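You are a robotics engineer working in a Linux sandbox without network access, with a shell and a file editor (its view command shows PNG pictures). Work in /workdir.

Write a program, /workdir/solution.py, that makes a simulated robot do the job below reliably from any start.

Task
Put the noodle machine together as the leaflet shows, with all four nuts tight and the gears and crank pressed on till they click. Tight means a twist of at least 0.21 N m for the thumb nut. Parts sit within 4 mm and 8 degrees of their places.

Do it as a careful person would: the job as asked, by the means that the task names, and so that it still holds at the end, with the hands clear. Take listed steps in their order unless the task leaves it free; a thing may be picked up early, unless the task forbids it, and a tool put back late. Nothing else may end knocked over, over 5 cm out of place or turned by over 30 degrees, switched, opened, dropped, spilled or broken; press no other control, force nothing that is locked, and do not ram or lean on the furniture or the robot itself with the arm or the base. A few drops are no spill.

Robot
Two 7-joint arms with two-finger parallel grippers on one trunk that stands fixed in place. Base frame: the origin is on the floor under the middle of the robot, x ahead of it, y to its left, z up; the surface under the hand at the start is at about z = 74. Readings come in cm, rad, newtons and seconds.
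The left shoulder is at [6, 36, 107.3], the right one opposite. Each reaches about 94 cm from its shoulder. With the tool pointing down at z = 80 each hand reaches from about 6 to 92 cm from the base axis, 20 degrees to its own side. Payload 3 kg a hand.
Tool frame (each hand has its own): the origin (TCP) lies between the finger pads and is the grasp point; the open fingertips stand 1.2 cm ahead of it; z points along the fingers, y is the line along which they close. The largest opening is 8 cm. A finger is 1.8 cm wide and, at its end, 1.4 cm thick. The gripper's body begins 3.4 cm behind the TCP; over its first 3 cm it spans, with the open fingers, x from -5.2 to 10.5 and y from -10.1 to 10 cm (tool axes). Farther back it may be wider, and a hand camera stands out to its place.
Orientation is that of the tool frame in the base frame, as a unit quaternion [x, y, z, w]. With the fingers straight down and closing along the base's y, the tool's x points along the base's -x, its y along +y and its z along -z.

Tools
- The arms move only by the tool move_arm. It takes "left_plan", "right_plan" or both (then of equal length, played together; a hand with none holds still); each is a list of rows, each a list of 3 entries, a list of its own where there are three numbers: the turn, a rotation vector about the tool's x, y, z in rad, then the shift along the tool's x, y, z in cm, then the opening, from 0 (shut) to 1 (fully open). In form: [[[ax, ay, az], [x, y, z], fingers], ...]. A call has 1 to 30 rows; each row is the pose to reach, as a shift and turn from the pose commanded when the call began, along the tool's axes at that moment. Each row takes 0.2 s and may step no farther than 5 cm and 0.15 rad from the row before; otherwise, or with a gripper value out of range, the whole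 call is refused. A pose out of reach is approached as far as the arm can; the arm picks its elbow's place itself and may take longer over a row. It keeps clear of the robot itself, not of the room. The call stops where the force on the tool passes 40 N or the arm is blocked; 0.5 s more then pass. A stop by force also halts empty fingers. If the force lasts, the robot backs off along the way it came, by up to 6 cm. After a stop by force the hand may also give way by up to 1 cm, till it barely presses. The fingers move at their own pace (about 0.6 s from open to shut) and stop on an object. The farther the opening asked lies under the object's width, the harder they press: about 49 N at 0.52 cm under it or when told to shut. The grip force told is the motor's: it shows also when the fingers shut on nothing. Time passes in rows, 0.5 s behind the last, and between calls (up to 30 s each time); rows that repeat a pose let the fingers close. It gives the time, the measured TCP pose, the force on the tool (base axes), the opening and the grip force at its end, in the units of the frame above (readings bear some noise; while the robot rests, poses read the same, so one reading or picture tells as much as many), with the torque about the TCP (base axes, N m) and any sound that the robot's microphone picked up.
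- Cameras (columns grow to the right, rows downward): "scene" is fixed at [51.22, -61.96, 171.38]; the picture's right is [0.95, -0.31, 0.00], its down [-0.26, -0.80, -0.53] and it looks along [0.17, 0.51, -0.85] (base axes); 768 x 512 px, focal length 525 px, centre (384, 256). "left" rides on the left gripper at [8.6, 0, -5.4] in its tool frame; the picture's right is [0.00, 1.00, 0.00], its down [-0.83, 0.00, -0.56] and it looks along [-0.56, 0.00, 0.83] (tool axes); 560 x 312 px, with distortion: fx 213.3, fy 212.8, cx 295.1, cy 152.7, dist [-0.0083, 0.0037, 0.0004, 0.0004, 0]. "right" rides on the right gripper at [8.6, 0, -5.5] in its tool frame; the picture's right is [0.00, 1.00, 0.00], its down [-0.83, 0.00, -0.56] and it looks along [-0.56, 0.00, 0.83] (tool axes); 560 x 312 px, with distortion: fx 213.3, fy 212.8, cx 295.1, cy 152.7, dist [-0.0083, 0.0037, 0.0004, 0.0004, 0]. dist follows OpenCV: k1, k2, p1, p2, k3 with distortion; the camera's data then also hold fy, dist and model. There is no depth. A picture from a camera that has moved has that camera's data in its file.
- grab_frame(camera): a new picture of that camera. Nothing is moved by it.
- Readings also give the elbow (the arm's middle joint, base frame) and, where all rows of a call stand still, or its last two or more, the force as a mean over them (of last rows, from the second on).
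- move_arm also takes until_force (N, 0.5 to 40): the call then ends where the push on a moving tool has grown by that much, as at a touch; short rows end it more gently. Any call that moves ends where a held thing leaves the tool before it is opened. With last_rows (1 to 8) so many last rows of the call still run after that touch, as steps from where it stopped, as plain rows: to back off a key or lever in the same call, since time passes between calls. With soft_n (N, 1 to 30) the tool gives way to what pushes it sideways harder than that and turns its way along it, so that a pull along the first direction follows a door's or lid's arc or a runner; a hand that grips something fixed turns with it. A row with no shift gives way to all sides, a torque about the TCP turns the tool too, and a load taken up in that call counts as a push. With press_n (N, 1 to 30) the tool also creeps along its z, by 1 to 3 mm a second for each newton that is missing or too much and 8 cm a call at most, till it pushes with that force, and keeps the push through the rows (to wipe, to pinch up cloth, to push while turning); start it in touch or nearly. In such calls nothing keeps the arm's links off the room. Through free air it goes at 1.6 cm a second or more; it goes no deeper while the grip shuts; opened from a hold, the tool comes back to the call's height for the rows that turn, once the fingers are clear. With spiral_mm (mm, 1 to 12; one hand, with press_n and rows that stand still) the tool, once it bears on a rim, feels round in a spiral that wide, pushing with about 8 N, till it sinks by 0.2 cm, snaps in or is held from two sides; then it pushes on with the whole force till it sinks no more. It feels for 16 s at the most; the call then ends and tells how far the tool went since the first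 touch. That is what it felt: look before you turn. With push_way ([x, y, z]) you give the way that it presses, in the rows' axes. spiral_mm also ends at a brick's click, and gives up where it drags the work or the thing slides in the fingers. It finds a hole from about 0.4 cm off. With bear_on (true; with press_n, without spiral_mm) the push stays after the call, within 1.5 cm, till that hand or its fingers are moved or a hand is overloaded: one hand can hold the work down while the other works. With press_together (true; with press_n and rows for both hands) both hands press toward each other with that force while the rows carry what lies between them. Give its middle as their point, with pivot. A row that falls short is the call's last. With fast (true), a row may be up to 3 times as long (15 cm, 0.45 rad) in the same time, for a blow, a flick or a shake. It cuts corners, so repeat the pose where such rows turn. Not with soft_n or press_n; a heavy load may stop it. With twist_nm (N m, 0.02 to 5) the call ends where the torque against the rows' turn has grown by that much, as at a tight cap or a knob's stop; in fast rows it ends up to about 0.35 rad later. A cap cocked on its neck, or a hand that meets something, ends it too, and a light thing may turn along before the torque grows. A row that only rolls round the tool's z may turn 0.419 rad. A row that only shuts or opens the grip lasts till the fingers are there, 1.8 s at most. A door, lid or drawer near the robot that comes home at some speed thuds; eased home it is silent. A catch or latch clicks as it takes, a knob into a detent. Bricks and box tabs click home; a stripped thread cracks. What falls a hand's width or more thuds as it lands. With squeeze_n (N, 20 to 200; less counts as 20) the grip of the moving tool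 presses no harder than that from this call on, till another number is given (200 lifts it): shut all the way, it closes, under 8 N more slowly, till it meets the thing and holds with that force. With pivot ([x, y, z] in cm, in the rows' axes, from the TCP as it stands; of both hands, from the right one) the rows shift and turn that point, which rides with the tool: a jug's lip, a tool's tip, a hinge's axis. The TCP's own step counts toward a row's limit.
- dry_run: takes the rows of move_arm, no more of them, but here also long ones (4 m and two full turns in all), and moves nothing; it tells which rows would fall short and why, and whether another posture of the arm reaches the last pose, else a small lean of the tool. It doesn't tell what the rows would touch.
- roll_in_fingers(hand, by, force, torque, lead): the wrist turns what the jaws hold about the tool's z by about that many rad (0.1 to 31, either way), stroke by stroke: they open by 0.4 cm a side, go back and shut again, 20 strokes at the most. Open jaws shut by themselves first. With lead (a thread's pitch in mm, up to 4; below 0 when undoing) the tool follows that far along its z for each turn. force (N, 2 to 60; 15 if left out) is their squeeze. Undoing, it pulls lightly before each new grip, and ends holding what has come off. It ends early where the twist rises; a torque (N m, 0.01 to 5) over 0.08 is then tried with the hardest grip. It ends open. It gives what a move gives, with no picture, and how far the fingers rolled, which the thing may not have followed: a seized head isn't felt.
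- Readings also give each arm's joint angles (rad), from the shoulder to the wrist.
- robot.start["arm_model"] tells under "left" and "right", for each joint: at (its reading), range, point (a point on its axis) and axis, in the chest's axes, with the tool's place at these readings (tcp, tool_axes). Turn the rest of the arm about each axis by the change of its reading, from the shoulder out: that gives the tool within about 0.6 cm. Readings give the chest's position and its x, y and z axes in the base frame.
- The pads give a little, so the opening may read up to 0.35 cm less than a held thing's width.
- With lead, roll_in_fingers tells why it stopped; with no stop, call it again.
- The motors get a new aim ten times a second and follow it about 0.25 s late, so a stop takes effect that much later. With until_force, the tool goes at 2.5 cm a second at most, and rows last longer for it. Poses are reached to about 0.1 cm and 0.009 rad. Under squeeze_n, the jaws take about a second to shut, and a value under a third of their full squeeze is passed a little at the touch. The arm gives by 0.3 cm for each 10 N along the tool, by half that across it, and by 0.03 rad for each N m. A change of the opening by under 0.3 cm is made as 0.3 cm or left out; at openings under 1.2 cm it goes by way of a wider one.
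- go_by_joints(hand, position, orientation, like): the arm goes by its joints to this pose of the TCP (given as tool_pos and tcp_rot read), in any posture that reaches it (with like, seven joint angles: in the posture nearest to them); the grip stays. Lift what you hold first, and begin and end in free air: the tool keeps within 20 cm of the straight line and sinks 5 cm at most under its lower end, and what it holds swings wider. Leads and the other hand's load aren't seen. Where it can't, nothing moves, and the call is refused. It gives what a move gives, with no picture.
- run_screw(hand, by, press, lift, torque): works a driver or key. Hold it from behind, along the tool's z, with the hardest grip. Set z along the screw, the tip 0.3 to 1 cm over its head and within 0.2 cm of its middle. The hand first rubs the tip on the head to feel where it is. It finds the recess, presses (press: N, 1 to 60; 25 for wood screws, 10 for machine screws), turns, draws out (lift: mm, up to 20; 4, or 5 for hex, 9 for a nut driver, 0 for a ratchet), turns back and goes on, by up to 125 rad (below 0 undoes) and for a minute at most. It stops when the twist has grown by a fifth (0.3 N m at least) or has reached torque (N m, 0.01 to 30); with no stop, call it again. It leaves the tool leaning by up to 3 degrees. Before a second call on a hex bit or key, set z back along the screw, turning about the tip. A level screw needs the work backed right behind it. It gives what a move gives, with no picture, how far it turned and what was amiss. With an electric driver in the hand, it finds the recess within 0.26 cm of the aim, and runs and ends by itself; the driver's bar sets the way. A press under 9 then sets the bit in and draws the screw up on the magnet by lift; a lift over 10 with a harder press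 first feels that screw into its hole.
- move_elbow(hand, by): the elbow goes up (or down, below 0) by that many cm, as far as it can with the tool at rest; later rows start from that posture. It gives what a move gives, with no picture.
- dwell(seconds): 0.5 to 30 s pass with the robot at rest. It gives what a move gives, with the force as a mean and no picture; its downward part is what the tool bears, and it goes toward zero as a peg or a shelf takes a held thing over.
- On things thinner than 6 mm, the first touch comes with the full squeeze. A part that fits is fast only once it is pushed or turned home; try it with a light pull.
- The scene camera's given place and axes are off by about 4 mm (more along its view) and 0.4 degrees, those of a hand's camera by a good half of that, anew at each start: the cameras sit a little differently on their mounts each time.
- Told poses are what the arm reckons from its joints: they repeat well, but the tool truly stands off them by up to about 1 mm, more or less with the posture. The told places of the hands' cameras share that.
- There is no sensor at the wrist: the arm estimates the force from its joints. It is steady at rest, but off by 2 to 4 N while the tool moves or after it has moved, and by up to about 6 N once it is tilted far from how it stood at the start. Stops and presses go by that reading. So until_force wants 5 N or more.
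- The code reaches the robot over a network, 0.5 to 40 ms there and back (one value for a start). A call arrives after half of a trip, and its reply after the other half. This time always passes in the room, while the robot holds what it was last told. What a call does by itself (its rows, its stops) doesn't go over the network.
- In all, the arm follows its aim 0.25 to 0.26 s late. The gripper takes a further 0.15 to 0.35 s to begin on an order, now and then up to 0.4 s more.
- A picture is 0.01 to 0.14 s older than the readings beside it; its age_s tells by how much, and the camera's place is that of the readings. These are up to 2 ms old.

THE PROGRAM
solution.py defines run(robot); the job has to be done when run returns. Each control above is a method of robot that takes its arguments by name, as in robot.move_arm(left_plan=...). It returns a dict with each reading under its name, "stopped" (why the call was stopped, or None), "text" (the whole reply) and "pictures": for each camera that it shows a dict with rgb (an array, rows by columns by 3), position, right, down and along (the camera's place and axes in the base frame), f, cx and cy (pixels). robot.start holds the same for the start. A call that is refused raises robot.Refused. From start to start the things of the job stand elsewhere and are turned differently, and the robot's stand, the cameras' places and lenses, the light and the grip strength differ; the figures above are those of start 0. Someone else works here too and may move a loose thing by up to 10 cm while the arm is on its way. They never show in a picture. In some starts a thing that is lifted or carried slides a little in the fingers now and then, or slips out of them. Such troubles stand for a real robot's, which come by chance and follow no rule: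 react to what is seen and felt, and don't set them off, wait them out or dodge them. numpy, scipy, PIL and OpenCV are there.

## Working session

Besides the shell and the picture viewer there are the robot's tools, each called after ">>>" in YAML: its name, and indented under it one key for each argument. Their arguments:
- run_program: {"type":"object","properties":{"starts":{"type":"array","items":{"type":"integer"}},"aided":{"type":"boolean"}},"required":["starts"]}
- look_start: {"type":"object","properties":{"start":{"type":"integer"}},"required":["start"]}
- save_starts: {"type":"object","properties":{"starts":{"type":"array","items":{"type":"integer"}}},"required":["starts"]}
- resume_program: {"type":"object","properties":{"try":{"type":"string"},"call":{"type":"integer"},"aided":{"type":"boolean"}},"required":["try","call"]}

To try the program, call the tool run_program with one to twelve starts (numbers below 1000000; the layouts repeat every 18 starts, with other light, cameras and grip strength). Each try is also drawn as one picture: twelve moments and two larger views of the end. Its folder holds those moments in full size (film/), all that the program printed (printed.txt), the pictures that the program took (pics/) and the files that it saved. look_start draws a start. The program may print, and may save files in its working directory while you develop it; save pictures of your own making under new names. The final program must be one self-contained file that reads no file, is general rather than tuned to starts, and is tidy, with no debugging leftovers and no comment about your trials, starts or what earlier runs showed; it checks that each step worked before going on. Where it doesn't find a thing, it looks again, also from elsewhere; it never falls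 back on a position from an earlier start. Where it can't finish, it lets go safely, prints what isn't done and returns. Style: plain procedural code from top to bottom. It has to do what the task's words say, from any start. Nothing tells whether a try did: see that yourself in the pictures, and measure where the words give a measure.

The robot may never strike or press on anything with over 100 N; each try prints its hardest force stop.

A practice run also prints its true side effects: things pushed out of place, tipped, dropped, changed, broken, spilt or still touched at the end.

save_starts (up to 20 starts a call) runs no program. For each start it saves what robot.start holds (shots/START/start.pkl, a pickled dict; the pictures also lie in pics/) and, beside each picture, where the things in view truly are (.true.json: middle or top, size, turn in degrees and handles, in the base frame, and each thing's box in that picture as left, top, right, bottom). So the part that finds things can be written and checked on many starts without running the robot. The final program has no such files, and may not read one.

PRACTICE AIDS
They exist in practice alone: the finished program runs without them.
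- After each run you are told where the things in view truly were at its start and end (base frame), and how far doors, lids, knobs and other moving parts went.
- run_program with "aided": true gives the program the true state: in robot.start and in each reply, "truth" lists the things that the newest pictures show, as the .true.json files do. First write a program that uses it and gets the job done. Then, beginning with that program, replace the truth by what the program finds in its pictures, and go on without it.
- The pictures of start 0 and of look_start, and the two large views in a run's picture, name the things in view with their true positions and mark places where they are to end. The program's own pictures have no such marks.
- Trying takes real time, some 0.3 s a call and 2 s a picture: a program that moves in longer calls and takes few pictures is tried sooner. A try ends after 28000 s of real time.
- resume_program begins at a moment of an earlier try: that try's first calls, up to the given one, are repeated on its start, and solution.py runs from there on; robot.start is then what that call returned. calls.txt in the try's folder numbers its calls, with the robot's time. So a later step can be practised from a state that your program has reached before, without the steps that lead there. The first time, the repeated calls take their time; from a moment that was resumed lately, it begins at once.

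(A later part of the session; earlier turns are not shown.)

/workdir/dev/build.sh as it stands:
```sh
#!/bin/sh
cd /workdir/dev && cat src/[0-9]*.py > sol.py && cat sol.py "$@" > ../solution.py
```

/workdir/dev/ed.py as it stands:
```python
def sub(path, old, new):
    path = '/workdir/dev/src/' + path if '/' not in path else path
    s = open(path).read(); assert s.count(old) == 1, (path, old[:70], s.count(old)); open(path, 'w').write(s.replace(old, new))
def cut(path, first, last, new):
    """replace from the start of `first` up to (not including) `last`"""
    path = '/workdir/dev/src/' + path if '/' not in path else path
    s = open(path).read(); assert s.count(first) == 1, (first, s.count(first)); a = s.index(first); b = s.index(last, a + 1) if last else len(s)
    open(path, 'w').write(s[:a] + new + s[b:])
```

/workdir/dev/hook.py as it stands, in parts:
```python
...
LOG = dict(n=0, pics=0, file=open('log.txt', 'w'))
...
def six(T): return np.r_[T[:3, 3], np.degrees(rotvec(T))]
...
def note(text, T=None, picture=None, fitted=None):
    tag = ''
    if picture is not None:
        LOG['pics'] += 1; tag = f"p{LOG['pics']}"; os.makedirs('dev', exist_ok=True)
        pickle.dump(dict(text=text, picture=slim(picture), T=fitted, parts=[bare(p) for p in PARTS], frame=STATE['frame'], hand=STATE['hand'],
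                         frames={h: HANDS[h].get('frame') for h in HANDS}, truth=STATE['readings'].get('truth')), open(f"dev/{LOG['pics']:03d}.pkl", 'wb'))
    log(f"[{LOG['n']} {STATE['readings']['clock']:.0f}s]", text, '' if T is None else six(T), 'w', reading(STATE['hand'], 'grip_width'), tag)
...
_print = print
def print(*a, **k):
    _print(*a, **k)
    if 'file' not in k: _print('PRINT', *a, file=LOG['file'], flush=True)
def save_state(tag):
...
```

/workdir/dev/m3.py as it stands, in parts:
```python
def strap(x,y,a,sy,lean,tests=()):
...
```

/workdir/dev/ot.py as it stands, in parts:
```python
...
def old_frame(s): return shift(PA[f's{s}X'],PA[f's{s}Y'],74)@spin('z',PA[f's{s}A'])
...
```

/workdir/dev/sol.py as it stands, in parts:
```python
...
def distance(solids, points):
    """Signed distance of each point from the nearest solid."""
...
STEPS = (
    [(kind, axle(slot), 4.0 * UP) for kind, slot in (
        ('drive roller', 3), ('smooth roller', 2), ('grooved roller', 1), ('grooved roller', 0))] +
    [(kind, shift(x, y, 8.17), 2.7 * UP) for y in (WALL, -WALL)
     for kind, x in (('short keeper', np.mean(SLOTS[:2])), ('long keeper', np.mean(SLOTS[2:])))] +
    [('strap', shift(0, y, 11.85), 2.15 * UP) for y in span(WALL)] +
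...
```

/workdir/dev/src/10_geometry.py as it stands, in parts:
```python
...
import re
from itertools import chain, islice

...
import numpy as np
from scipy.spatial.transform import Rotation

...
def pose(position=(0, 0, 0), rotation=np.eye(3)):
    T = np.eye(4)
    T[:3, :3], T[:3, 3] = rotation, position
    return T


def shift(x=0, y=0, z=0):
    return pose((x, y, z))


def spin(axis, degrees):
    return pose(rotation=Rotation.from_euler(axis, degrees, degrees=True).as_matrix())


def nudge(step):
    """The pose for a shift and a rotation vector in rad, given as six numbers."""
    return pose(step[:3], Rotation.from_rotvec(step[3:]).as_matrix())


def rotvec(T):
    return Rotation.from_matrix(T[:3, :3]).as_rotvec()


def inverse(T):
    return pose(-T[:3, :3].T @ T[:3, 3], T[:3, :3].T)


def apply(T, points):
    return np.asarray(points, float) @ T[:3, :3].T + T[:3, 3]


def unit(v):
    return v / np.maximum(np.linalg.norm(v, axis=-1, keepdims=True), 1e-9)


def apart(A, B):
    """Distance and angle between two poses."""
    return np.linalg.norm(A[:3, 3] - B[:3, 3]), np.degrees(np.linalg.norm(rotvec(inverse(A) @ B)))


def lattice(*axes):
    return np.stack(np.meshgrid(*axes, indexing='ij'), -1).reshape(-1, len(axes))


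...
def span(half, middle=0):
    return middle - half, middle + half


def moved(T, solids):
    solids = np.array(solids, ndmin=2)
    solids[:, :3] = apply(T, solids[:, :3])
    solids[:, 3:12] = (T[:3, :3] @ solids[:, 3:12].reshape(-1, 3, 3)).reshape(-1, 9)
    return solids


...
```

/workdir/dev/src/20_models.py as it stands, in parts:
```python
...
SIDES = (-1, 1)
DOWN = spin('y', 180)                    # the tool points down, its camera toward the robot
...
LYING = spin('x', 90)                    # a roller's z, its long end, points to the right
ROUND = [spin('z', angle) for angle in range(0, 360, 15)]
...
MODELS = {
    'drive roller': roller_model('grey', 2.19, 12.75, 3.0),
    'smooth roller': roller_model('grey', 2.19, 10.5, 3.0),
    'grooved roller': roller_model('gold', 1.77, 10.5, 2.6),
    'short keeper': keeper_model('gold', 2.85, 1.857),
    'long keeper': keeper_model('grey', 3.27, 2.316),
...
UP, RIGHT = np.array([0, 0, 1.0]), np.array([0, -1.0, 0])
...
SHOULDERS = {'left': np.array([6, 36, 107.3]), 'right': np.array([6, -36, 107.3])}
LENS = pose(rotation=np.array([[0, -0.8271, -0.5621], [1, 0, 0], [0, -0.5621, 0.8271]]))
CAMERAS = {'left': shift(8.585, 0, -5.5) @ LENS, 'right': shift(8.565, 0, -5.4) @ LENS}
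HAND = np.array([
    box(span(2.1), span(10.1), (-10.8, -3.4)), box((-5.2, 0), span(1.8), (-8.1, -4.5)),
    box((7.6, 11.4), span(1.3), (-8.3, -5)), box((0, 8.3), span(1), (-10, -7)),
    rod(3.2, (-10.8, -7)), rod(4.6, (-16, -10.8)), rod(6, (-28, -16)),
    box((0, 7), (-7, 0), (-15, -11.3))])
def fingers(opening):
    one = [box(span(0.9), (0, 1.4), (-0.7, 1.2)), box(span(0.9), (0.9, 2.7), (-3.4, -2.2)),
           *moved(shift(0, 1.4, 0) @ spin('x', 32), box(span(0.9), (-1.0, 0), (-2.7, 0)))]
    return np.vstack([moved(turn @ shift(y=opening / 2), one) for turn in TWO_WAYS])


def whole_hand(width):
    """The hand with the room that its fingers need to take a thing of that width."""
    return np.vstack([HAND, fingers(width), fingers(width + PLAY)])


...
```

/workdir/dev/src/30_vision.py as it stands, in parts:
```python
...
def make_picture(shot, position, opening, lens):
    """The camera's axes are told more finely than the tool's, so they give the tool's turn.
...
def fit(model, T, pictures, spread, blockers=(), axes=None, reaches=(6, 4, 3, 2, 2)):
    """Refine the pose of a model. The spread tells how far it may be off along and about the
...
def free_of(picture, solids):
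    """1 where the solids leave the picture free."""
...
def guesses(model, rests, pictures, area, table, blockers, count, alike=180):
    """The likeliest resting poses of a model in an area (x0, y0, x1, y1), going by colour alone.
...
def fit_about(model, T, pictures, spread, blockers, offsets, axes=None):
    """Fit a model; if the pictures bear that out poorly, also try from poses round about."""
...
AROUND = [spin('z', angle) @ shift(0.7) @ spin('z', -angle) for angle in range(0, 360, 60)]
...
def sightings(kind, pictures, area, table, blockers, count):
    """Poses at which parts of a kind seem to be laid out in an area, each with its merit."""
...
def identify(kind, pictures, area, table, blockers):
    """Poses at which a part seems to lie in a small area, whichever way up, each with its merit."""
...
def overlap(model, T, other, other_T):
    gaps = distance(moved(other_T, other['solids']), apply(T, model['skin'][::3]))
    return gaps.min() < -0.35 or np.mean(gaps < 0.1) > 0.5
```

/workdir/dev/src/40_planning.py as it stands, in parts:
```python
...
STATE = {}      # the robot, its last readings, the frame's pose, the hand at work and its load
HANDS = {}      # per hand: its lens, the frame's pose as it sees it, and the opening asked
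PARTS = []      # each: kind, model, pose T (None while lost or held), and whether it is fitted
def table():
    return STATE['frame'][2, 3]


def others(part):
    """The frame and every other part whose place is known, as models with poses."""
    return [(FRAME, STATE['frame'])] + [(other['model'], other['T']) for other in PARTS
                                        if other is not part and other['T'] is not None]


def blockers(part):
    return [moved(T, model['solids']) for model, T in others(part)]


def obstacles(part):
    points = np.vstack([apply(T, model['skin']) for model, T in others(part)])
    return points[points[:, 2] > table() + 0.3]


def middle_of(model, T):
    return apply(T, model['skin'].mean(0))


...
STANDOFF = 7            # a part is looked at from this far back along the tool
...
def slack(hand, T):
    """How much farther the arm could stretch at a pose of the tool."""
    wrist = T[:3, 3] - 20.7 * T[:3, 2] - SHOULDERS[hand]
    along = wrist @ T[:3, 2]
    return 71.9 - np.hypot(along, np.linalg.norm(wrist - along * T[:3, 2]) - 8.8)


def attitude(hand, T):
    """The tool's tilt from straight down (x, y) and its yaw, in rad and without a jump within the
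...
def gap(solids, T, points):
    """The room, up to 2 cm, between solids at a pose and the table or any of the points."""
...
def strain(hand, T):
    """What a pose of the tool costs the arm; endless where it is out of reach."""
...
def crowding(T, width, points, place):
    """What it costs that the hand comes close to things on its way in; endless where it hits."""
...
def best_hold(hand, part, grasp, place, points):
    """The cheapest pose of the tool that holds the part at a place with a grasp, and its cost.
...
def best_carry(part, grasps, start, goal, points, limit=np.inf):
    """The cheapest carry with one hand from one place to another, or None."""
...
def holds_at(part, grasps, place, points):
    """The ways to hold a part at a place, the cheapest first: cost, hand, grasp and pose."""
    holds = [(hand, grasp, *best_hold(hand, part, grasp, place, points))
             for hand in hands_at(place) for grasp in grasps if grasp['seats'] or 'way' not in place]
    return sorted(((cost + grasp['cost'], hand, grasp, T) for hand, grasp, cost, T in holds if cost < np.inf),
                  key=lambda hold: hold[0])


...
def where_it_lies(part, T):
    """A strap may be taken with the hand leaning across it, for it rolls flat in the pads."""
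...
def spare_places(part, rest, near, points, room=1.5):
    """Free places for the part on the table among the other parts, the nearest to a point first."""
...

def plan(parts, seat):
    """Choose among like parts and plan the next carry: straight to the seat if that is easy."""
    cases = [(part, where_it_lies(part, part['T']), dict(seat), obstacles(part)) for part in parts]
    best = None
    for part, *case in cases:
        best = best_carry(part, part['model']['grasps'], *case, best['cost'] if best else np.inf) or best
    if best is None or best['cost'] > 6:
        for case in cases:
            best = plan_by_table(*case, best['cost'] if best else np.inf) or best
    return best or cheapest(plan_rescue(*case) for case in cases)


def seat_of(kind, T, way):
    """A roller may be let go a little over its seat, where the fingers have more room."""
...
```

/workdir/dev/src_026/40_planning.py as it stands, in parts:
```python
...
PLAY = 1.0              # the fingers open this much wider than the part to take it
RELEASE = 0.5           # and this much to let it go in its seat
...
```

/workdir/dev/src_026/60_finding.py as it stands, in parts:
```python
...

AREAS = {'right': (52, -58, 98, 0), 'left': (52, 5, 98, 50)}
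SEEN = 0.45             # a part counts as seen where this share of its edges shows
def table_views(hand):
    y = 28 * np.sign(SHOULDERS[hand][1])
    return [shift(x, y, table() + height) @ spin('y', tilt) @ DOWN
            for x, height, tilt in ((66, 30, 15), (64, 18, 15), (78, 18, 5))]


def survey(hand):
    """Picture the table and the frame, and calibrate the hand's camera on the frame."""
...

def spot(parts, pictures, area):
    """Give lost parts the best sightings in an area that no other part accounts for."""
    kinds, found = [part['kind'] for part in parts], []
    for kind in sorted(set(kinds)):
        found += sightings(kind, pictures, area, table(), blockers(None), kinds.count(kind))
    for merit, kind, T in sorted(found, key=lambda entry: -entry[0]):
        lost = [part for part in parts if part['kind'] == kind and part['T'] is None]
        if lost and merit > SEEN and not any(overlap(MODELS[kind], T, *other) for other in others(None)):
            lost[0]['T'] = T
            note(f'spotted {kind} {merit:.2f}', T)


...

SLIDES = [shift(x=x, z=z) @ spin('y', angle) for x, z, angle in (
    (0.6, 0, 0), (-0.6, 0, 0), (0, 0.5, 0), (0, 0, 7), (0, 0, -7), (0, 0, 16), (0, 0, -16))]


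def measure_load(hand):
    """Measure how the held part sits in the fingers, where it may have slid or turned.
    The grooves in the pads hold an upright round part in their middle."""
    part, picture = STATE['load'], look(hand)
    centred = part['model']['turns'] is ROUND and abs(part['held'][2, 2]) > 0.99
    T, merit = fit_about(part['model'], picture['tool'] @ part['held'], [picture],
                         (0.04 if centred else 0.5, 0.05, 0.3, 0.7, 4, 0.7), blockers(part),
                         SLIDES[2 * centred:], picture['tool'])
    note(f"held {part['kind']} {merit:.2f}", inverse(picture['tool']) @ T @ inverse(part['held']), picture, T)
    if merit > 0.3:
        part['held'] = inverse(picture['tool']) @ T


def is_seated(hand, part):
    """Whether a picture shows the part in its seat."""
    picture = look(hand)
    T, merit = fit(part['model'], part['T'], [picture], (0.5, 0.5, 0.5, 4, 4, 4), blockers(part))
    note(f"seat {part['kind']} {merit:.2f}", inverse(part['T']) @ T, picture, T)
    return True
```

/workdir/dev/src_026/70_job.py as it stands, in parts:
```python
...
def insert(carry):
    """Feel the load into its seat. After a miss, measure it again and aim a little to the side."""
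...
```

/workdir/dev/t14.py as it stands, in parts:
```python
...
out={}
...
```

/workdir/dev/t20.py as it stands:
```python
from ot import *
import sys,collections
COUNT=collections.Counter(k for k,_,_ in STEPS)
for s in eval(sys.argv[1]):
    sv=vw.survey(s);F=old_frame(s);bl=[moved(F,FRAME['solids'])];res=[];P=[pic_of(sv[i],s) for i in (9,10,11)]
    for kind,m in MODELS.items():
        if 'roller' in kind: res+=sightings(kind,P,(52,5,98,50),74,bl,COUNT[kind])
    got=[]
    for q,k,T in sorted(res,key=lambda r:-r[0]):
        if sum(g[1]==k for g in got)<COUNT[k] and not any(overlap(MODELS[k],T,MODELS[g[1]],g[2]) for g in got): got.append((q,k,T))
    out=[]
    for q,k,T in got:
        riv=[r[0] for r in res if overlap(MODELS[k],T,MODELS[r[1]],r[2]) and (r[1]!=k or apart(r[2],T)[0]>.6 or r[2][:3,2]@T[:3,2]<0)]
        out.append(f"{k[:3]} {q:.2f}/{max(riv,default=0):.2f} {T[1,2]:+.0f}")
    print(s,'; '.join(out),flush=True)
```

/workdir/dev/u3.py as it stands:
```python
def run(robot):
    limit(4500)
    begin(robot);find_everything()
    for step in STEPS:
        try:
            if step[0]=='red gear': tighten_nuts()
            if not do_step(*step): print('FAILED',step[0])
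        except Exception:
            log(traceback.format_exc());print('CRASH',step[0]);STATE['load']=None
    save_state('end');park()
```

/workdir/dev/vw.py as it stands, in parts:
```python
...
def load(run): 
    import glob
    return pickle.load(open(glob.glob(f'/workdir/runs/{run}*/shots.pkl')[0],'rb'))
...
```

```bash
cd /workdir/dev; cat > src/50_moving.py <<'EOF'
# ------------------------------------------------------------------ moving

class Mishap(Exception):
    """Something has not worked out, so the step has to be tried anew."""


def call(name, **arguments):
    try:
        reply = getattr(STATE['robot'], name)(**arguments)
    except STATE['robot'].Refused as refusal:
        raise Mishap(refusal)
    STATE['readings'].update(reply)
    STATE['clicked'] |= 'snap' in reply['text']
    return reply


def reading(hand, name):
    return np.array(STATE['readings'][f'{hand}_{name}'])


def tool(hand):
    return pose(reading(hand, 'tool_pos'), Rotation.from_quat(reading(hand, 'tcp_rot')).as_matrix())


def look(hand):
    shot = call('grab_frame', camera=hand)['pictures'][hand]
    return make_picture(shot, reading(hand, 'tool_pos'), reading(hand, 'grip_width'), HANDS[hand]['lens'])


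def play(hand, steps, **options):
    """One call of the arm, with poses given from where the tool stands. Returns why it stopped."""
    rows = [[rotvec(T).tolist(), T[:3, 3].tolist(), HANDS[hand]['opening'] / 8] for T in steps]
    return call('move_arm', **{hand + '_plan': rows}, **options)['stopped']


def set_fingers(hand, opening):
    HANDS[hand]['opening'] = float(np.clip(opening, 0, 8))
    play(hand, [np.eye(4)] * 3, squeeze_n=60)


SHORT = 'the arm fell short'


def follow(hand, path, **options):
    """Take the tool along poses. Returns why it did not get to the last one, or None."""
    path = path + path[-1:] * 2
    for first in range(0, len(path), 20):
        stretch = path[first:first + 20]
        stopped = play(hand, [inverse(tool(hand)) @ T for T in stretch], **options)
        off, turned = apart(tool(hand), stretch[-1])
        if stopped or off > 0.8 or turned > 2:
            return stopped or SHORT
    return None


def between(hand, start, goal, step):
    """Poses on the straight way to a goal, turning the way round that the wrist can."""
    a, b = attitude(hand, start)[0], attitude(hand, goal)[0]
    count, path = int(max(apart(start, goal)[0] / step, np.linalg.norm(b - a) / 0.11)) + 1, []
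    for share in np.arange(1, count) / count:
        tilt_x, tilt_y, yaw = a + share * (b - a)
        position = start[:3, 3] + share * (goal - start)[:3, 3]
        path.append(nudge(np.r_[position, tilt_x, tilt_y, 0]) @ spin('z', np.degrees(yaw)) @ DOWN)
    return path + [goal]


def within_reach(hand, T, spare=0.5):
    for _ in range(200):
        if slack(hand, T) > spare:
            break
        T = pose(-0.1 * unit((T[:3, 3] - SHOULDERS[hand]) * (1, 1, 0))) @ T
    return T


def move(hand, goal, step=1.5):
    """Go straight to a pose through free air."""
    stopped = follow(hand, between(hand, tool(hand), goal, step))
    if stopped == SHORT:
        stopped = follow(hand, between(hand, tool(hand), goal, step))
    if stopped:
        raise Mishap(stopped)


def feel(hand, goal, force=8, step=0.4):
    """Go gently toward a pose until the hand touches something. Returns how far short it stays."""
    way = unit((goal - tool(hand))[:3, 3])
    follow(hand, between(hand, tool(hand), goal, step), until_force=force)
    return (goal - tool(hand))[:3, 3] @ way


def push(hand, way, force, farther=0, **options):
    """Press along a direction of the room, maybe aim a little farther still, and ease off again.
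    Returns the pose that the tool had under the force."""
    way = way @ tool(hand)[:3, :3]
    stopped = play(hand, [np.eye(4)] * 8, press_n=force, push_way=way.tolist(), **options)
    pressed = tool(hand)
    if not stopped:
        aims = [0.3, 0.6, 0.9, 1, 1, 1] * (farther > 0)
        play(hand, [pose(way * farther * aim) for aim in aims] + [pose(way * -0.025 * force)] * 2)
    return pressed


def at_height(hand, T, height):
    return within_reach(hand, shift(z=height - T[2, 3]) @ T)


def clear_height(hand, solids, T, floor, points):
    """The lowest height, from a floor up, over which solids on the tool keep clear of things."""
    heights = np.r_[np.arange(table() + 31, floor, -1.5), floor]
    blocked = (height for height in heights if gap(solids, at_height(hand, T, height), points) < 1.4)
    return next(blocked, floor - 1.5) + 1.5


def go(hand, goal, opening=None):
    """Travel to a pose over everything on the way. A load is carried no higher than need be."""
    if hand != STATE['hand'] and not STATE['load']:
        park(STATE['hand'])
        STATE['hand'] = hand
    if opening is not None:
        HANDS[hand]['opening'] = opening
    start, goal, points = tool(hand), within_reach(hand, goal), obstacles(None)
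    solids = np.vstack([HAND, fingers(HANDS[hand]['opening']), fingers(reading(hand, 'grip_width'))])
    floor = max(table() + 7, start[2, 3], goal[2, 3])
    if STATE['load'] and hand == STATE['hand']:
        solids = np.vstack([solids, moved(STATE['load']['held'], STATE['load']['model']['solids'])])
        floor = table() + 7
    way = [start] + between(hand, start, goal, 2)
    heights = maximum_filter1d([clear_height(hand, solids, T, floor, points) for T in way], 11)
    heights[[0, -1]] = np.maximum(heights[[0, -1]], (start[2, 3], goal[2, 3]))
    heights = np.minimum(np.maximum.accumulate(heights), np.maximum.accumulate(heights[::-1])[::-1])
    changes, path = np.diff(heights, prepend=0, append=0) != 0, [start]
    for corner in [at_height(hand, way[k], heights[k]) for k in np.flatnonzero(changes[:-1] | changes[1:])] + [goal]:
        if max(apart(path[-1], corner)) > 0.01:
            step = 4 if abs(corner - path[-1])[2, 3] < 0.1 else 2
            path += [within_reach(hand, T) for T in between(hand, path[-1], corner, step)]
    stopped = follow(hand, path)
    if stopped:
        raise Mishap(stopped)


def park(hand):
    go(hand, shift(50, 42 * np.sign(SHOULDERS[hand][1]), table() + 34) @ DOWN)


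def viewpoint(hand, target, away, yaw, lean):
    """The pose of the tool from which its camera looks at a point."""
    turn = spin('z', yaw) @ spin('y', -lean) @ DOWN
    return pose(target) @ turn @ LENS @ shift(z=-away) @ inverse(CAMERAS[hand])


def look_from(hand, poses):
    """Pictures from these poses of the tool, or from as near to them as reach and room allow."""
    pictures = []
    for T in poses:
        T = within_reach(hand, T, 2.5)
        try:
            go(hand, at_height(hand, T, clear_height(hand, whole_hand(8), T, T[2, 3], obstacles(None))), 8)
        except Mishap as mishap:
            print(f'on the way to a viewpoint: {mishap}')
        pictures.append(look(hand))
    return pictures


EOF
python3 - <<'EOF'
from ed import *
sub('10_geometry.py',"from scipy.spatial.transform import Rotation","from scipy.ndimage import maximum_filter1d\nfrom scipy.spatial.transform import Rotation")
cut('60_finding.py','def spot(parts','SLIDES = ', '''def assign(parts, found):
    """Give lost parts the best sightings that no other part accounts for."""
    for merit, kind, T in sorted(found, key=lambda entry: -entry[0]):
        lost = [part for part in parts if part['kind'] == kind and part['T'] is None]
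        if lost and merit > SEEN and not any(overlap(MODELS[kind], T, *other) for other in others(None)):
            lost[0]['T'] = T
            note(f'spotted {kind} {merit:.2f}', T)


def find_everything():
    """Find the frame and the parts. The table is known to be bare between the small parts."""
    pictures = {hand: survey(hand) for hand in ('right', 'left')}
    STATE['frame'] = HANDS['right']['frame']
    long_parts = [part for part in PARTS if part['kind'].endswith(('roller', 'strap'))]
    small_parts = [part for part in PARTS if not part['kind'].endswith(('roller', 'strap'))]
    for hand, parts in (('left', long_parts), ('right', small_parts)):
        counts = Counter(part['kind'] for part in parts)
        assign(parts, [sighting for kind, count in counts.items()
                       for sighting in sightings(kind, pictures[hand], AREAS[hand], table(), blockers(None), count)])
    corners = [part['T'][:3, 3] for part in small_parts if part['T'] is not None]
    corners += list(apply(STATE['frame'], lattice((-11.5, 15), span(9.8), [0])))
    STATE['bare'] = cv2.convexHull(np.float32(corners)[:, :2].copy())


def nearest_hand(point):
    return min(SHOULDERS, key=lambda hand: np.linalg.norm(point - SHOULDERS[hand]))


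def measure(part, pictures):
    """Measure a resting part once more. Where the pictures show that it is gone, it is lost."""
    before = part['T']
    T, merit = fit_about(part['model'], before, pictures, (1.2, 1.2, 0.1, 0.5, 0.5, 15), blockers(part), AROUND)
    note(f"close {part['kind']} {merit:.2f}", inverse(before) @ T, pictures[0], T)
    part.update(T=T if merit > SEEN else None, last=before)


def inspect(part, spot):
    """Look at a spot from three sides for a lost part, which may have pushed its neighbours."""
    hand = nearest_hand(spot)
    pictures = look_from(hand, [viewpoint(hand, spot, 16, yaw, 0) for yaw in (70, 0, -70)])
    for other in PARTS:
        if other['T'] is not None and not other['fitted'] and np.linalg.norm(other['T'][:3, 3] - spot) < 8:
            measure(other, pictures)
    area = (*(spot[:2] - 2.5), *(spot[:2] + 2.5))
    assign([part], identify(part['kind'], pictures, area, table(), blockers(None)))
    [note(f"inspect {part['kind']}", spot_pose, picture, part['T']) for picture in pictures for spot_pose in [pose(spot)]]


def search(part):
    """Look for a lost part: round where it was last, then all over the table."""
    rounds = [(hand, table_views(hand), AREAS[hand]) for hand in AREAS]
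    if 'last' in part:
        last = part['last'][:3, 3] * (1, 1, 0) + (table() + 2) * UP
        hand = nearest_hand(last)
        views = [viewpoint(hand, last, 27, yaw, -15) for yaw in (-45, 0, 45)]
        rounds.insert(0, (hand, views, (*(last[:2] - 16), *(last[:2] + 16))))
        rounds.sort(key=lambda entry: entry[0] != hand)
    for hand, views, area in rounds:
        pictures = look_from(hand, views)
        [note(f"search {part['kind']}", None, picture) for picture in pictures]
        for picture in pictures:
            picture['open'] = free_of(picture, [*moved(picture['tool'], fingers(8)), *np.vstack(blockers(None))])
        for T, _ in guesses(part['model'], part['model']['rests'], pictures, area, table(), blockers(None), 3):
            inspect(part, middle_of(part['model'], T))
            if part['T'] is not None:
                return
    part['missing'] = True
    print(f"a {part['kind']} is not to be found")


def look_closely(hand, part):
    """Measure a part just before taking it. Returns how it lies off from what was known."""
    measure(part, [look(hand)])
    if part['T'] is None:
        raise Mishap('it is not where it was')
    return part['T'] @ inverse(part['last'])


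''')
cut('60_finding.py','SLIDES = ',None,'''SLIDES = [shift(x=x, z=z) @ spin('y', angle) for x, z, angle in (
    (0.6, 0, 0), (-0.6, 0, 0), (0, 0.5, 0), *((0, 0, side * angle) for angle in (7, 16, 28) for side in SIDES))]


def measure_load(hand):
    """Measure how the held part sits in the fingers, where it may have slid or turned, and tell
    whether it could be made out. The grooves in the pads hold an upright round part in their middle."""
    part, picture = STATE['load'], look(hand)
    centred = part['model']['turns'] is ROUND and abs(part['held'][2, 2]) > 0.99
    T, merit = fit_about(part['model'], picture['tool'] @ part['held'], [picture],
                         (0.04 if centred else 0.5, 0.05, 0.3, 0.7, 4, 0.7), blockers(part),
                         SLIDES[2 * centred:], picture['tool'])
    note(f"held {part['kind']} {merit:.2f}", inverse(picture['tool']) @ T @ inverse(part['held']), picture, T)
    if merit > 0.3:
        part['held'] = inverse(picture['tool']) @ T
    return merit > 0.3


def check_seat(hand, part):
    """Make sure by pictures that a part sits in its seat; if not, it counts as loose or lost."""
    seat, pictures = part['T'], []
    for turn in (0, 25):
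        pictures += look_from(hand, [spin_about(seat, turn) @ tool(hand)]) if turn else [look(hand)]
        T, merit = fit(part['model'], seat, pictures, (0.5, 0.5, 0.5, 4, 4, 4), blockers(part))
        note(f"seat {part['kind']} {merit:.2f}", inverse(seat) @ T, pictures[-1], T)
        off, turned = apart(T, pose(part.get('proud', 0) * UP) @ seat)
        if merit > 0.35 and off < 0.35 + 0.4 * (part['kind'] == 'nut') and turned < 5:
            return
    part.update(T=T if merit > SEEN else None, last=seat)
    raise Mishap('it does not sit right')


''')
sub('60_finding.py',"spin_about(seat, turn) @ tool(hand)","shift(z=4) @ tool(hand) @ spin('z', turn)")
sub('60_finding.py',"AREAS = {'right': (52, -58, 98, 0), 'left': (52, 5, 98, 50)}","AREAS = {'right': (50, -62, 98, 2), 'left': (50, 2, 98, 62)}")
sub('10_geometry.py',"from itertools import","from collections import Counter\nfrom itertools import")
EOF
grep -n "AREAS" t14.py t20.py | head; grep -h "held " ../runs/026_*/log.txt | grep -o "held [a-z ]* 0\.[0-9]*" | awk '{k=$2 ($3 ~ /^0/ ? "" : $3); v=$NF; if(!(k in m)||v<m[k])m[k]=v; s[k]+=v;n[k]++} END{for(k in m)print k,m[k],s[k]/n[k],n[k]}'
```

```text
chute 0.75 0.796667 3
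blackgear 0.43 0.503333 6
nut 0.52 0.644516 31
smallgear 0.39 0.657692 78
longkeeper 0.56 0.696364 11
shortkeeper 0.54 0.7 13
strap 0.71 0.835 12
crank 0.59 0.646667 3
driveroller 0.58 0.66 6
redgear 0.61 0.642 5
groovedroller 0.44 0.566774 31
smoothroller 0.56 0.645 6
```

```bash
cd /workdir/dev; cat > src/70_job.py <<'EOF'
# ------------------------------------------------------------------ handling the parts

def grips(hand, width):
    return max(0.15, width - 0.45) < reading(hand, 'grip_width') < width + 0.3


def check_grip(hand):
    if not grips(hand, STATE['load']['width']):
        raise Mishap('it has slipped')


def reach_in(hand, T, width):
    """Bring the fingers gently round a part and shut them. Tells whether they hold it."""
    if feel(hand, T @ shift(z=-3.5)) > 0.3 or feel(hand, T) > 0.3:
        raise Mishap('the fingers met something on their way in')
    set_fingers(hand, 0)
    note(f"gripped {reading(hand, 'finger_force')}", inverse(T) @ tool(hand))
    if grips(hand, width):
        return True
    set_fingers(hand, max(width, reading(hand, 'grip_width')) + PLAY)
    return False


def take(carry):
    """Look at the part from close by, take it and lift it. Tells whether it lay as planned."""
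    part, hand, grasp = carry['part'], carry['hand'], carry['grasp']
    go(hand, carry['take'] @ shift(z=-STANDOFF), grasp['width'] + PLAY)
    T = look_closely(hand, part) @ carry['take']
    off = apart(T, carry['take'])[0]
    if off > 0.8 or off > 0.12 and strain(hand, T) + crowding(T, grasp['width'], obstacles(part), {}) == np.inf:
        return False
    held = reach_in(hand, T, grasp['width'])
    part.update(home=part['T'], T=None, held=inverse(grasp['tool']), width=grasp['width'])
    if not held:
        raise Mishap('the fingers did not close on it as they should')
    STATE['load'] = part
    move(hand, shift(z=3) @ tool(hand), 0.8)
    check_grip(hand)
    return True


def hand_over(carry):
    """Hold the load out and take it with the other hand from the far side."""
    part, first, grasp = carry['part'], carry['giver'], carry['grasp']
    giver, taker = first['hand'], carry['hand']
    go(giver, first['leave'])
    check_grip(giver)
    measure_load(giver)
    T = tool(giver) @ part['held'] @ first['grasp']['tool'] @ inverse(first['leave']) @ carry['take']
    T = HANDS[taker]['frame'] @ inverse(HANDS[giver]['frame']) @ T
    go(taker, T @ shift(z=-2 * STANDOFF), grasp['width'] + PLAY)
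    free = taker
    try:
        if not reach_in(taker, T, grasp['width']):
            raise Mishap('the other hand did not get hold of it')
        STATE['hand'], free = taker, giver
        part.update(home=None, held=inverse(grasp['tool']), width=grasp['width'])
        set_fingers(giver, first['grasp']['width'] + PLAY)
    finally:
        draw_back(free, 2 * STANDOFF)
        park(free)
    check_grip(taker)


def release(hand, T, play):
    """Leave the load at a pose."""
    part, STATE['load'] = STATE['load'], None
    part['T'] = T
    set_fingers(hand, part['width'] + play)


def draw_back(hand, by=STANDOFF):
    move(hand, tool(hand) @ shift(z=-2.5), 0.8)
    move(hand, within_reach(hand, tool(hand) @ shift(z=2.5 - by)))


def set_down(hand, T):
    """Stand the load on the table, or lay it back on its rest."""
    part = STATE['load']
    go(hand, shift(z=4) @ T @ inverse(part['held']))
    check_grip(hand)
    measure_load(hand)
    move(hand, within_reach(hand, shift(z=1.5) @ T @ inverse(part['held'])))
    feel(hand, shift(z=-0.3) @ T @ inverse(part['held']), force=6, step=0.15)
    release(hand, T, PLAY)
    draw_back(hand)


def put_away(hand):
    """Put the load back where it lay or, if it has been turned over since, on a spare place."""
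    part, points = STATE['load'], obstacles(None)
    if part['home'] is not None:
        return set_down(hand, part['home'])
    grasp = dict(tool=inverse(part['held']), width=part['width'])
    for place in spare_places(part, part['model']['upright'], tool(hand)[:3, 3], points):
        cost, T = best_hold(hand, part, grasp, place, points)
        if cost < np.inf:
            return set_down(hand, T @ part['held'])
    raise Mishap('there is no place to put it down')


def drag_nearer(part):
    """Draw a strap that lies out of reach along its rest, with the shut fingertips on its top."""
    hand = nearest_hand(part['T'][:3, 3])
    for looked in (False, True):
        out = part['T'][:3, 1] * np.sign(part['T'][:3, 1] @ (part['T'][:3, 3] - SHOULDERS[hand]))
        top = pose(apply(part['T'], (0, 0, 0.8)) - 0.2 * out) @ spin('z', np.degrees(np.arctan2(out[1], out[0])))
        touches = [top @ spin('y', -lean) @ spin('z', 180) @ DOWN @ shift(0.9, 0, -1.2) for lean in (40, 45, 50, 55)]
        touch = next((T for T in touches if slack(hand, T) > 0.5), touches[-1])
        if not looked:
            go(hand, shift(z=3) @ touch @ shift(z=-5), 8)
            look_closely(hand, part)
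    set_fingers(hand, 0)
    move(hand, shift(z=1.5) @ touch)
    feel(hand, shift(z=-0.3) @ touch, force=6, step=0.15)
    step = -out @ tool(hand)[:3, :3]
    play(hand, [pose(step * 0.45 * k) for k in range(1, 11)], press_n=7, push_way=(-UP @ tool(hand)[:3, :3]).tolist())
    part['T'] = pose(out * ((tool(hand) - touch)[:3, 3] @ out)) @ part['T']
    move(hand, shift(z=4) @ tool(hand))


# ------------------------------------------------------------------ fitting the parts

# How far over its seat a part stops when it is merely put on, and how much more it may be.
STOPS = {'roller': (0, 0.6), 'keeper': (0, 0.25), 'strap': (0, 0.25), 'nut': (0.68, 0.25),
         'gear': (0, 0.6), 'crank': (0, 0.6), 'chute': (0, 0.3)}
PITCH = 0.1 / (2 * np.pi)       # how far a nut sinks for each rad


def check_load(hand, goal, carry):
    """Measure the load, and make sure that it can still be seated as it sits in the fingers."""
    part = carry['part']
    check_grip(hand)
    if not measure_load(hand):
        raise Mishap('it cannot be made out in the fingers')
    T = goal @ inverse(part['held'])
    slid, turned = apart(part['held'], inverse(carry['grasp']['tool']))
    if slid > 0.3 or turned > 3:
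        if strain(hand, T) + crowding(T, part['width'], obstacles(part), carry['goal']) == np.inf:
            raise Mishap('it has slid too far in the fingers')


def insert(hand, goal, carry):
    """Feel the load into its seat. After a miss, measure it again and aim a little to the side."""
    part, way = carry['part'], carry['goal']['way']
    out, (stop, leeway) = unit(way), STOPS[part['kind'].split()[-1]]
    across = np.array([unit(np.cross(out, axis)) for axis in ((1, 0, 0), np.cross(out, (1, 0, 0)))])
    for aside in ((0, 0), (0, 0), (0.12, 0), (-0.12, 0), (0, 0.12), (0, -0.12)):
        check_load(hand, goal, carry)
        target = pose(stop * out + aside @ across) @ goal @ inverse(part['held'])
        move(hand, pose(way - (stop + 0.6) * out) @ target)
        beyond = 0 if 'roller' in part['kind'] else 0.25
        short = feel(hand, pose(-beyond * out) @ target, force=7, step=0.3) - beyond
        check_grip(hand)
        note(f'short {short:.2f}', inverse(target) @ tool(hand))
        if short > leeway and 'roller' not in part['kind']:
            short = (push(hand, -out, 10, spiral_mm=2) - target)[:3, 3] @ out
            check_grip(hand)
            note(f'spiral {short:.2f}', inverse(target) @ tool(hand))
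        if -0.6 < short < leeway:
            return
        move(hand, pose(way - (stop + short) * out) @ tool(hand), 0.5)
    raise Mishap('it does not go into its seat')


def press_home(hand, way):
    """Press a gear or the crank on, harder and harder, until it clicks."""
    for force, farther in ((15, 0), (23, 0), (30, 0), (30, 0.25), (30, 0.5)):
        if not STATE['clicked']:
            push(hand, -unit(way), force, farther)
            note(f'pressed {force} {farther}', tool(hand))
    if not STATE['clicked']:
        raise Mishap('it does not click')


def turn_nut(nut, by, torque):
    """Turn a nut on by an angle in rad, or till the twist reaches a torque; tells if it has."""
    hand = nut['hand']
    grip = nut['grip'] @ shift(z=-nut['proud'])
    grip = grip @ spin('z', np.degrees(attitude(hand, grip)[1] - 1.5))
    HANDS[hand]['opening'] = 4
    if apart(tool(hand), grip)[0] > 1:
        go(hand, grip @ shift(z=-3))
    move(hand, grip, 0.6)
    reply = call('roll_in_fingers', hand=hand, by=by, lead=1, torque=torque, force=30)
    note(f"turned {by} {torque} {reply['stopped']} {attitude(hand, tool(hand))[1]:.2f}", inverse(grip) @ tool(hand))
    rolled = re.search(r'rolled: (\S+)', reply['text'])
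    nut['proud'] = max(0, nut['proud'] - PITCH * float(rolled[1] if rolled else 0))
    return 'twist' in (reply['stopped'] or '')


def fit_part(carry):
    """Seat the load and let it go. A nut is run down, but not yet tightened."""
    hand, part, seat = carry['hand'], carry['part'], carry['goal']
    goal = HANDS[hand]['frame'] @ inverse(STATE['frame']) @ carry['leave'] @ inverse(carry['grasp']['tool'])
    go(hand, pose(seat['way']) @ goal @ inverse(part['held']))
    STATE['clicked'] = False
    try:
        insert(hand, goal, carry)
        if part['kind'].endswith(('gear', 'crank')):
            press_home(hand, seat['way'])
    except Mishap:
        follow(hand, between(hand, tool(hand), pose(seat['way']) @ goal @ inverse(part['held']), 0.5))
        raise
    release(hand, pose((seat['T'] - goal)[:3, 3] * UP) @ goal, RELEASE)
    part['fitted'] = True
    if part['kind'] == 'nut':
        part.update(hand=hand, grip=goal @ carry['grasp']['tool'], proud=STOPS['nut'][0])
        set_fingers(hand, 4)
        for _ in range(3):
            turn_nut(part, 12, 0.08)
    draw_back(hand)
    check_seat(hand, part)


def tighten(nut, torque, by, calls):
    """Turn a nut until the twist reaches a torque; tells whether it has."""
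    for _ in range(calls):
        try:
            if turn_nut(nut, by, torque):
                draw_back(nut['hand'], 4)
                return True
        except Mishap as mishap:
            print(f'nut: {mishap}')
            recover()
    recover()
    return False


def tighten_nuts():
    """Make both nuts of a strap snug and only then tight, since one alone would tilt the strap.
    A last short twist gives them a margin. Tells whether all four are tight."""
    nuts = [part for part in PARTS if part['kind'] == 'nut']
    for side in SIDES:
        pair = [nut for nut in nuts if side * apply(inverse(STATE['frame']), nut['T'][:3, 3])[1] > 0]
        for nut in pair:
            tighten(nut, 0.08, 12, 6)
        for nut in pair[::-1]:
            nut['tight'] = tighten(nut, 0.25, 6, 6)
        for nut in pair:
            nut['tight'] |= tighten(nut, 0.36, 3, 1)
    return all(nut['tight'] for nut in nuts)


# ------------------------------------------------------------------ the job

def recover():
    """After a mishap: put away what is still held, and get the hand into free air."""
    for attempt in range(4):
        hand, part = STATE['hand'], STATE['load']
        try:
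            if part and grips(hand, part['width']) and attempt < 3:
                return put_away(hand)
            if part and grips(hand, part['width']):
                feel(hand, shift(z=table() - tool(hand)[2, 3]) @ tool(hand), force=6)
                set_fingers(hand, part['width'] + PLAY)
            if part:
                part['last'], STATE['load'] = tool(hand), None
            return draw_back(hand, 4)
        except Mishap as mishap:
            print(f'while making good: {mishap}')


def advance(kind, seat):
    """Bring a part of a kind one carry nearer to its seat. Tells whether there was a way to."""
    loose = [part for part in PARTS if part['kind'] == kind and not part['fitted']]
    for part in PARTS:
        needed = part['kind'] == kind and all(other['T'] is None for other in loose)
        if part['T'] is None and (needed or not part.get('missing')):
            search(part)
    loose = [part for part in loose if part['T'] is not None]
    carry = plan(loose, seat)
    if carry is None and kind == 'strap' and loose:
        drag_nearer(min(loose, key=lambda part: part['T'][0, 3]))
        return True
    carry = carry or plan_clearing(loose)
    if carry:
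        note(f"plan {carry['part']['kind']} {carry['hand']} {carry['cost']:.1f} {'giver' in carry} {'way' in carry['goal']}", carry['leave'])
    if carry and take(carry.get('giver', carry)):
        if 'giver' in carry:
            hand_over(carry)
        if 'way' in carry['goal']:
            fit_part(carry)
        else:
            set_down(carry['hand'], carry['leave'] @ inverse(carry['grasp']['tool']))
    return carry is not None


def do_step(kind, T, way):
    """Fit one more part of a kind. Tells whether that worked."""
    fitted = sum(part['fitted'] for part in PARTS)
    for _ in range(14):
        try:
            if not advance(kind, seat_of(kind, T, way)):
                return False
        except Mishap as mishap:
            print(f'{kind}: {mishap}')
            recover()
        if sum(part['fitted'] for part in PARTS) > fitted:
            return True
    return False


def begin(robot):
    STATE.update(robot=robot, readings=dict(robot.start), frame=shift(70, 0, 74), hand='left', load=None, clicked=False)
    HANDS.update({hand: dict(lens=dict(mount=CAMERAS[hand]), opening=8) for hand in SHOULDERS})
    PARTS[:] = [dict(kind=kind, model=MODELS[kind], T=None, fitted=False) for kind, _, _ in STEPS]


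def assemble():
    """Go through the leaflet's steps in their order, as far as they work."""
    find_everything()
    for kind, T, way in STEPS:
        if kind == 'red gear' and not tighten_nuts() or not do_step(kind, T, way):
            break


def run(robot):
    begin(robot)
    for action in (assemble, lambda: park(STATE['hand'])):
        try:
            action()
        except Mishap as mishap:
            print(mishap)
    undone = [f"fit a {part['kind']}" for part in PARTS if not part['fitted']]
    undone += ['tighten a nut' for part in PARTS if part['kind'] == 'nut' and not part.get('tight')]
    print('not done: ' + ', '.join(undone) if undone else 'the noodle machine is put together')
EOF
python3 - <<'EOF'
from ed import *
sub('60_finding.py',"    part.update(T=T if merit > SEEN else None, last=seat)\n","    part.update(T=T if merit > SEEN else None, last=seat, fitted=False)\n")
sub('40_planning.py','def plan(parts, seat):','''def plan_clearing(parts):
    """A carry that takes a close neighbour of a hemmed-in part away to a spare place."""
    pairs = [(distance(moved(part['T'], part['model']['solids']), apply(other['T'], other['model']['skin'])).min(), other)
             for part in parts for other in PARTS if other is not part and other['T'] is not None and not other['fitted']]
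    for room, other in sorted(pairs, key=lambda pair: pair[0]):
        model, start, points = other['model'], where_it_lies(other, other['T']), obstacles(other)
        if room < 4 and holds_at(other, model['grasps'], start, points):
            for spare in islice(spare_places(other, model['upright'], other['T'][:3, 3], points), 300):
                far = apart(spare['T'], other['T'])[0] > 10
                carry = far and best_carry(other, model['grasps'], start, spare, points)
                if carry:
                    return carry
    return None


def plan(parts, seat):''')
s=open('hook.py').read()
s=s.replace("""    _print(*a, **k)
    if 'file' not in k: _print('PRINT', *a, file=LOG['file'], flush=True)""","""    if 'file' in k: return _print(*a, **k)
    _print('PRINT', *a, file=LOG['file'], flush=True); LOG['said'] = LOG.get('said', 0) + 1
    if LOG['said'] <= 3 or 'done' in str(a[0]) or 'together' in str(a[0]): _print(str(a[0])[:90], flush=True)""")
open('hook.py','w').write(s)
EOF
sh build.sh hook.py u3.py; python3 -c "import sol; print('ok')"; python3 -m pyflakes sol.py 2>/dev/null | grep -v "'note'" ; cat ot.py; cat t14.py
```

```text
ok
"""offline helpers"""
from sol import *
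import vw,pickle,json,time
np.set_printoptions(precision=2,suppress=True,linewidth=200)
PA=pickle.load(open('/workdir/dev/Pall_tool.pkl','rb'))
def old_mount(s,h): return CAMERAS[h]@nudge(np.array([PA[f's{s}{h[0]}{k}'] for k in('tx','ty','tz','rx','ry','rz')])*[1,1,1,.01,.01,.01])
def old_frame(s): return shift(PA[f's{s}X'],PA[f's{s}Y'],74)@spin('z',PA[f's{s}A'])
LENSES={}
def pic_of(c,s=0,lens=None):
    h=c['cam'];pos=c['tool'][0] if 'tool' in c else c['tools'][h][:3,3]
    if lens is None:
        if (s,h) not in LENSES:
            LENSES[s,h]=dict(mount=old_mount(s,h),told=CAMERAS[h]);pic_of(vw.survey(s)[0 if h=='right' else 9],s)
        lens=LENSES[s,h]
    return make_picture(c,pos,c['widths'][h] if 'widths' in c else 8,lens)
def six(T): return np.r_[T[:3,3],np.degrees(rotvec(T))]
def yaw(T): return np.degrees(np.arctan2(T[1,0],T[0,0]))
def canvas(p,s=2): return cv2.resize((np.clip(p['image'][...,::-1]/255,0,1)**.8*255).astype(np.uint8),None,fx=s,fy=s,interpolation=cv2.INTER_CUBIC)
def overlay(im,p,model,T,blockers=(),s=2,label=None):
    m=match(p,model,T,2,blockers)
    uv,_=project(p,apply(inverse(camera(p)),m[:,:3]))
    for u,r in zip(uv,m): cv2.circle(im,tuple(((u+.5)*s-.5).round().astype(int)),1,(0,0,255) if r[7]<.3 else (0,255,0) if abs(r[6])<.8 else (255,0,255),-1)
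    if label and len(uv): cv2.putText(im,label,tuple((uv.min(0)*s).astype(int)),0,.4,(0,255,255),1)
    return uv
from ot import *
import sys,collections
COUNT=collections.Counter(k for k,_,_ in STEPS)
out={}
for s in eval(sys.argv[1]):
    sv=vw.survey(s);th=json.load(open(f'../shots/{s}/pics/000_scene.true.json'))['things'];F=old_frame(s);t=time.time()
    bl=[moved(F,FRAME['solids'])];res=[];P=[[pic_of(sv[i],s) for i in ids] for ids in((0,1,2),(9,10,11))]
    for kind,m in MODELS.items():
        left='roller' in kind or kind=='strap'
        res+=sightings(kind,P[left],(52,5,98,50) if left else (52,-58,98,0),74,bl,COUNT[kind])
    got=[]
    for q,k,T in sorted(res,key=lambda r:-r[0]):
        if sum(g[1]==k for g in got)<COUNT[k] and not any(overlap(MODELS[k],T,MODELS[g[1]],g[2]) for g in got): got.append((q,k,T))
    out[s]=got;err=[]
    for q,k,T in got:
        c=apply(T,(MODELS[k]['skin'].min(0)+MODELS[k]['skin'].max(0))/2);m=[np.abs(c-x['centre']).max() for x in th if k in x['name']]
        if m and k!='small gear': err.append(min(m))
    print(s,len(got),round(time.time()-t,1),'maxerr',np.max(err).round(2),[(k,round(float(q),2)) for q,k,T in got[-3:]])
pickle.dump(out,open(sys.argv[2],'wb'))
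```

```bash
cd /workdir/dev; python3 - <<'EOF'
from ed import *
sub('70_job.py','''    held = reach_in(hand, T, grasp['width'])
    part.update(home=part['T'], T=None, held=inverse(grasp['tool']), width=grasp['width'])
    if not held:
''','''    part.update(home=part['T'], T=None, held=inverse(grasp['tool']), width=grasp['width'])
    if not reach_in(hand, T, grasp['width']):
''')
sub('70_job.py','''    go(taker, T @ shift(z=-2 * STANDOFF), grasp['width'] + PLAY)
    free = taker
    try:
''','''    free = taker
    try:
        go(taker, T @ shift(z=-2 * STANDOFF), grasp['width'] + PLAY)
''')
EOF
cat > mock.py <<'EOF'
"""mock.py: the job's logic on a perfect fake robot (no vision). usage: mock.py layouts [tips]"""
from ot import *
import sys,sol
LAY={**pickle.load(open('lay0.pkl','rb')),**pickle.load(open('lay1.pkl','rb'))}
class Fake:
    class Refused(Exception): pass
    def __init__(s):
        s.T={'left':shift(65,24,106)@DOWN,'right':shift(51,-22,111)@DOWN};s.w={'left':8,'right':8};s.t=0;s.start=s.out();s.trace=[];s.n=0
    def out(s,text='',stopped=None):
        d=dict(text=text,stopped=stopped,clock=s.t)
        for h,T in s.T.items(): d.update({h+'_tool_pos':T[:3,3],h+'_tcp_rot':Rotation.from_matrix(T[:3,:3]).as_quat(),h+'_grip_width':s.w[h],h+'_finger_force':0})
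        return d
    def move_arm(s,left_plan=None,right_plan=None,**o):
        h,rows=('left',left_plan) if left_plan else ('right',right_plan);assert 1<=len(rows)<=30;T0=s.T[h];prev=np.eye(4);s.n+=1
        for r in rows:
            T=nudge(np.r_[r[1],r[0]]);d,a=apart(prev,T);assert d<=5 and a<=8.59,(d,a);prev=T;s.t+=.2
            if slack(h,T0@T)<-.3: print('   SHORT',h,six(T0@T),slack(h,T0@T))
            s.trace.append((h,T0@T,STATE['load'] is not None))
        s.t+=.5;s.T[h]=T0@prev;w=rows[-1][2]*8
        s.w[h]=w if w>0 else (s.w[h]-PLAY if s.w[h]>PLAY and s.closing.get(h) else s.w[h]);s.closing[h]=w>0
        return s.out('snap' if o.get('press_n',0)>20 else '')
    closing={}
    def roll_in_fingers(s,hand,by,lead,torque,force): s.t+=40;s.n+=1;return s.out('fingers rolled: 12.0','twist')
sol.note=lambda text,T=None,*a: LOGS.append(text+(f' {T[:2,3].round()}' if T is not None else '')) if text.startswith('plan') and (VERB or 'True' not in text.split()[-1] or 'True' in text.split()[-2]) else None
sol.look=lambda hand:None
def _measure(part,pictures): part['last']=part['T']
sol.measure=_measure;sol.measure_load=lambda hand:True;sol.check_seat=lambda h,p:None
def setup(s):
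    r=Fake();begin(r);STATE['frame']=old_frame(s)
    for h in HANDS: HANDS[h]['frame']=STATE['frame']
    PARTS[:]=[dict(kind=k,model=MODELS[k],T=T if 'roller' not in k else pose(T[:3,3])@spin('z',yaw(T))@LYING,fitted=False) for q,k,T in LAY[s]]
    pts=np.vstack([p['T'][:2,3] for p in PARTS if 'roller' not in p['kind'] and p['kind']!='strap']+[apply(STATE['frame'],[(x,y,0) for x in(-11.5,15) for y in(-9.8,9.8)])[:,:2]])
    STATE['bare']=cv2.convexHull(pts.astype(np.float32));return r
VERB=False;LOGS=[]
if __name__=='__main__':
  for s in eval(sys.argv[1]):
    r=setup(s);LOGS[:]=[];t=time.time();sol.find_everything=lambda:None
    assemble();park(STATE['hand'])
    print(s,'cpu',round(time.time()-t),'robot',round(r.t),'calls',r.n,'fitted',sum(p['fitted'] for p in PARTS),LOGS,flush=True)
EOF
sh build.sh hook.py u3.py; timeout 500 python3 mock.py "[0,5,10]"
```

```text
0 cpu 62 robot 1826 calls 414 fitted 20 ['plan nut right 0.3 False False [ 58. -20.]', 'plan nut right 1.8 False False [ 68. -24.]']
5 cpu 64 robot 1819 calls 411 fitted 20 ['plan nut right 0.3 False False [ 58. -20.]', 'plan nut right 2.9 False False [ 68. -24.]']
10 cpu 39 robot 1780 calls 398 fitted 20 ['plan short keeper right 3.6 False False [ 58. -10.]']
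```

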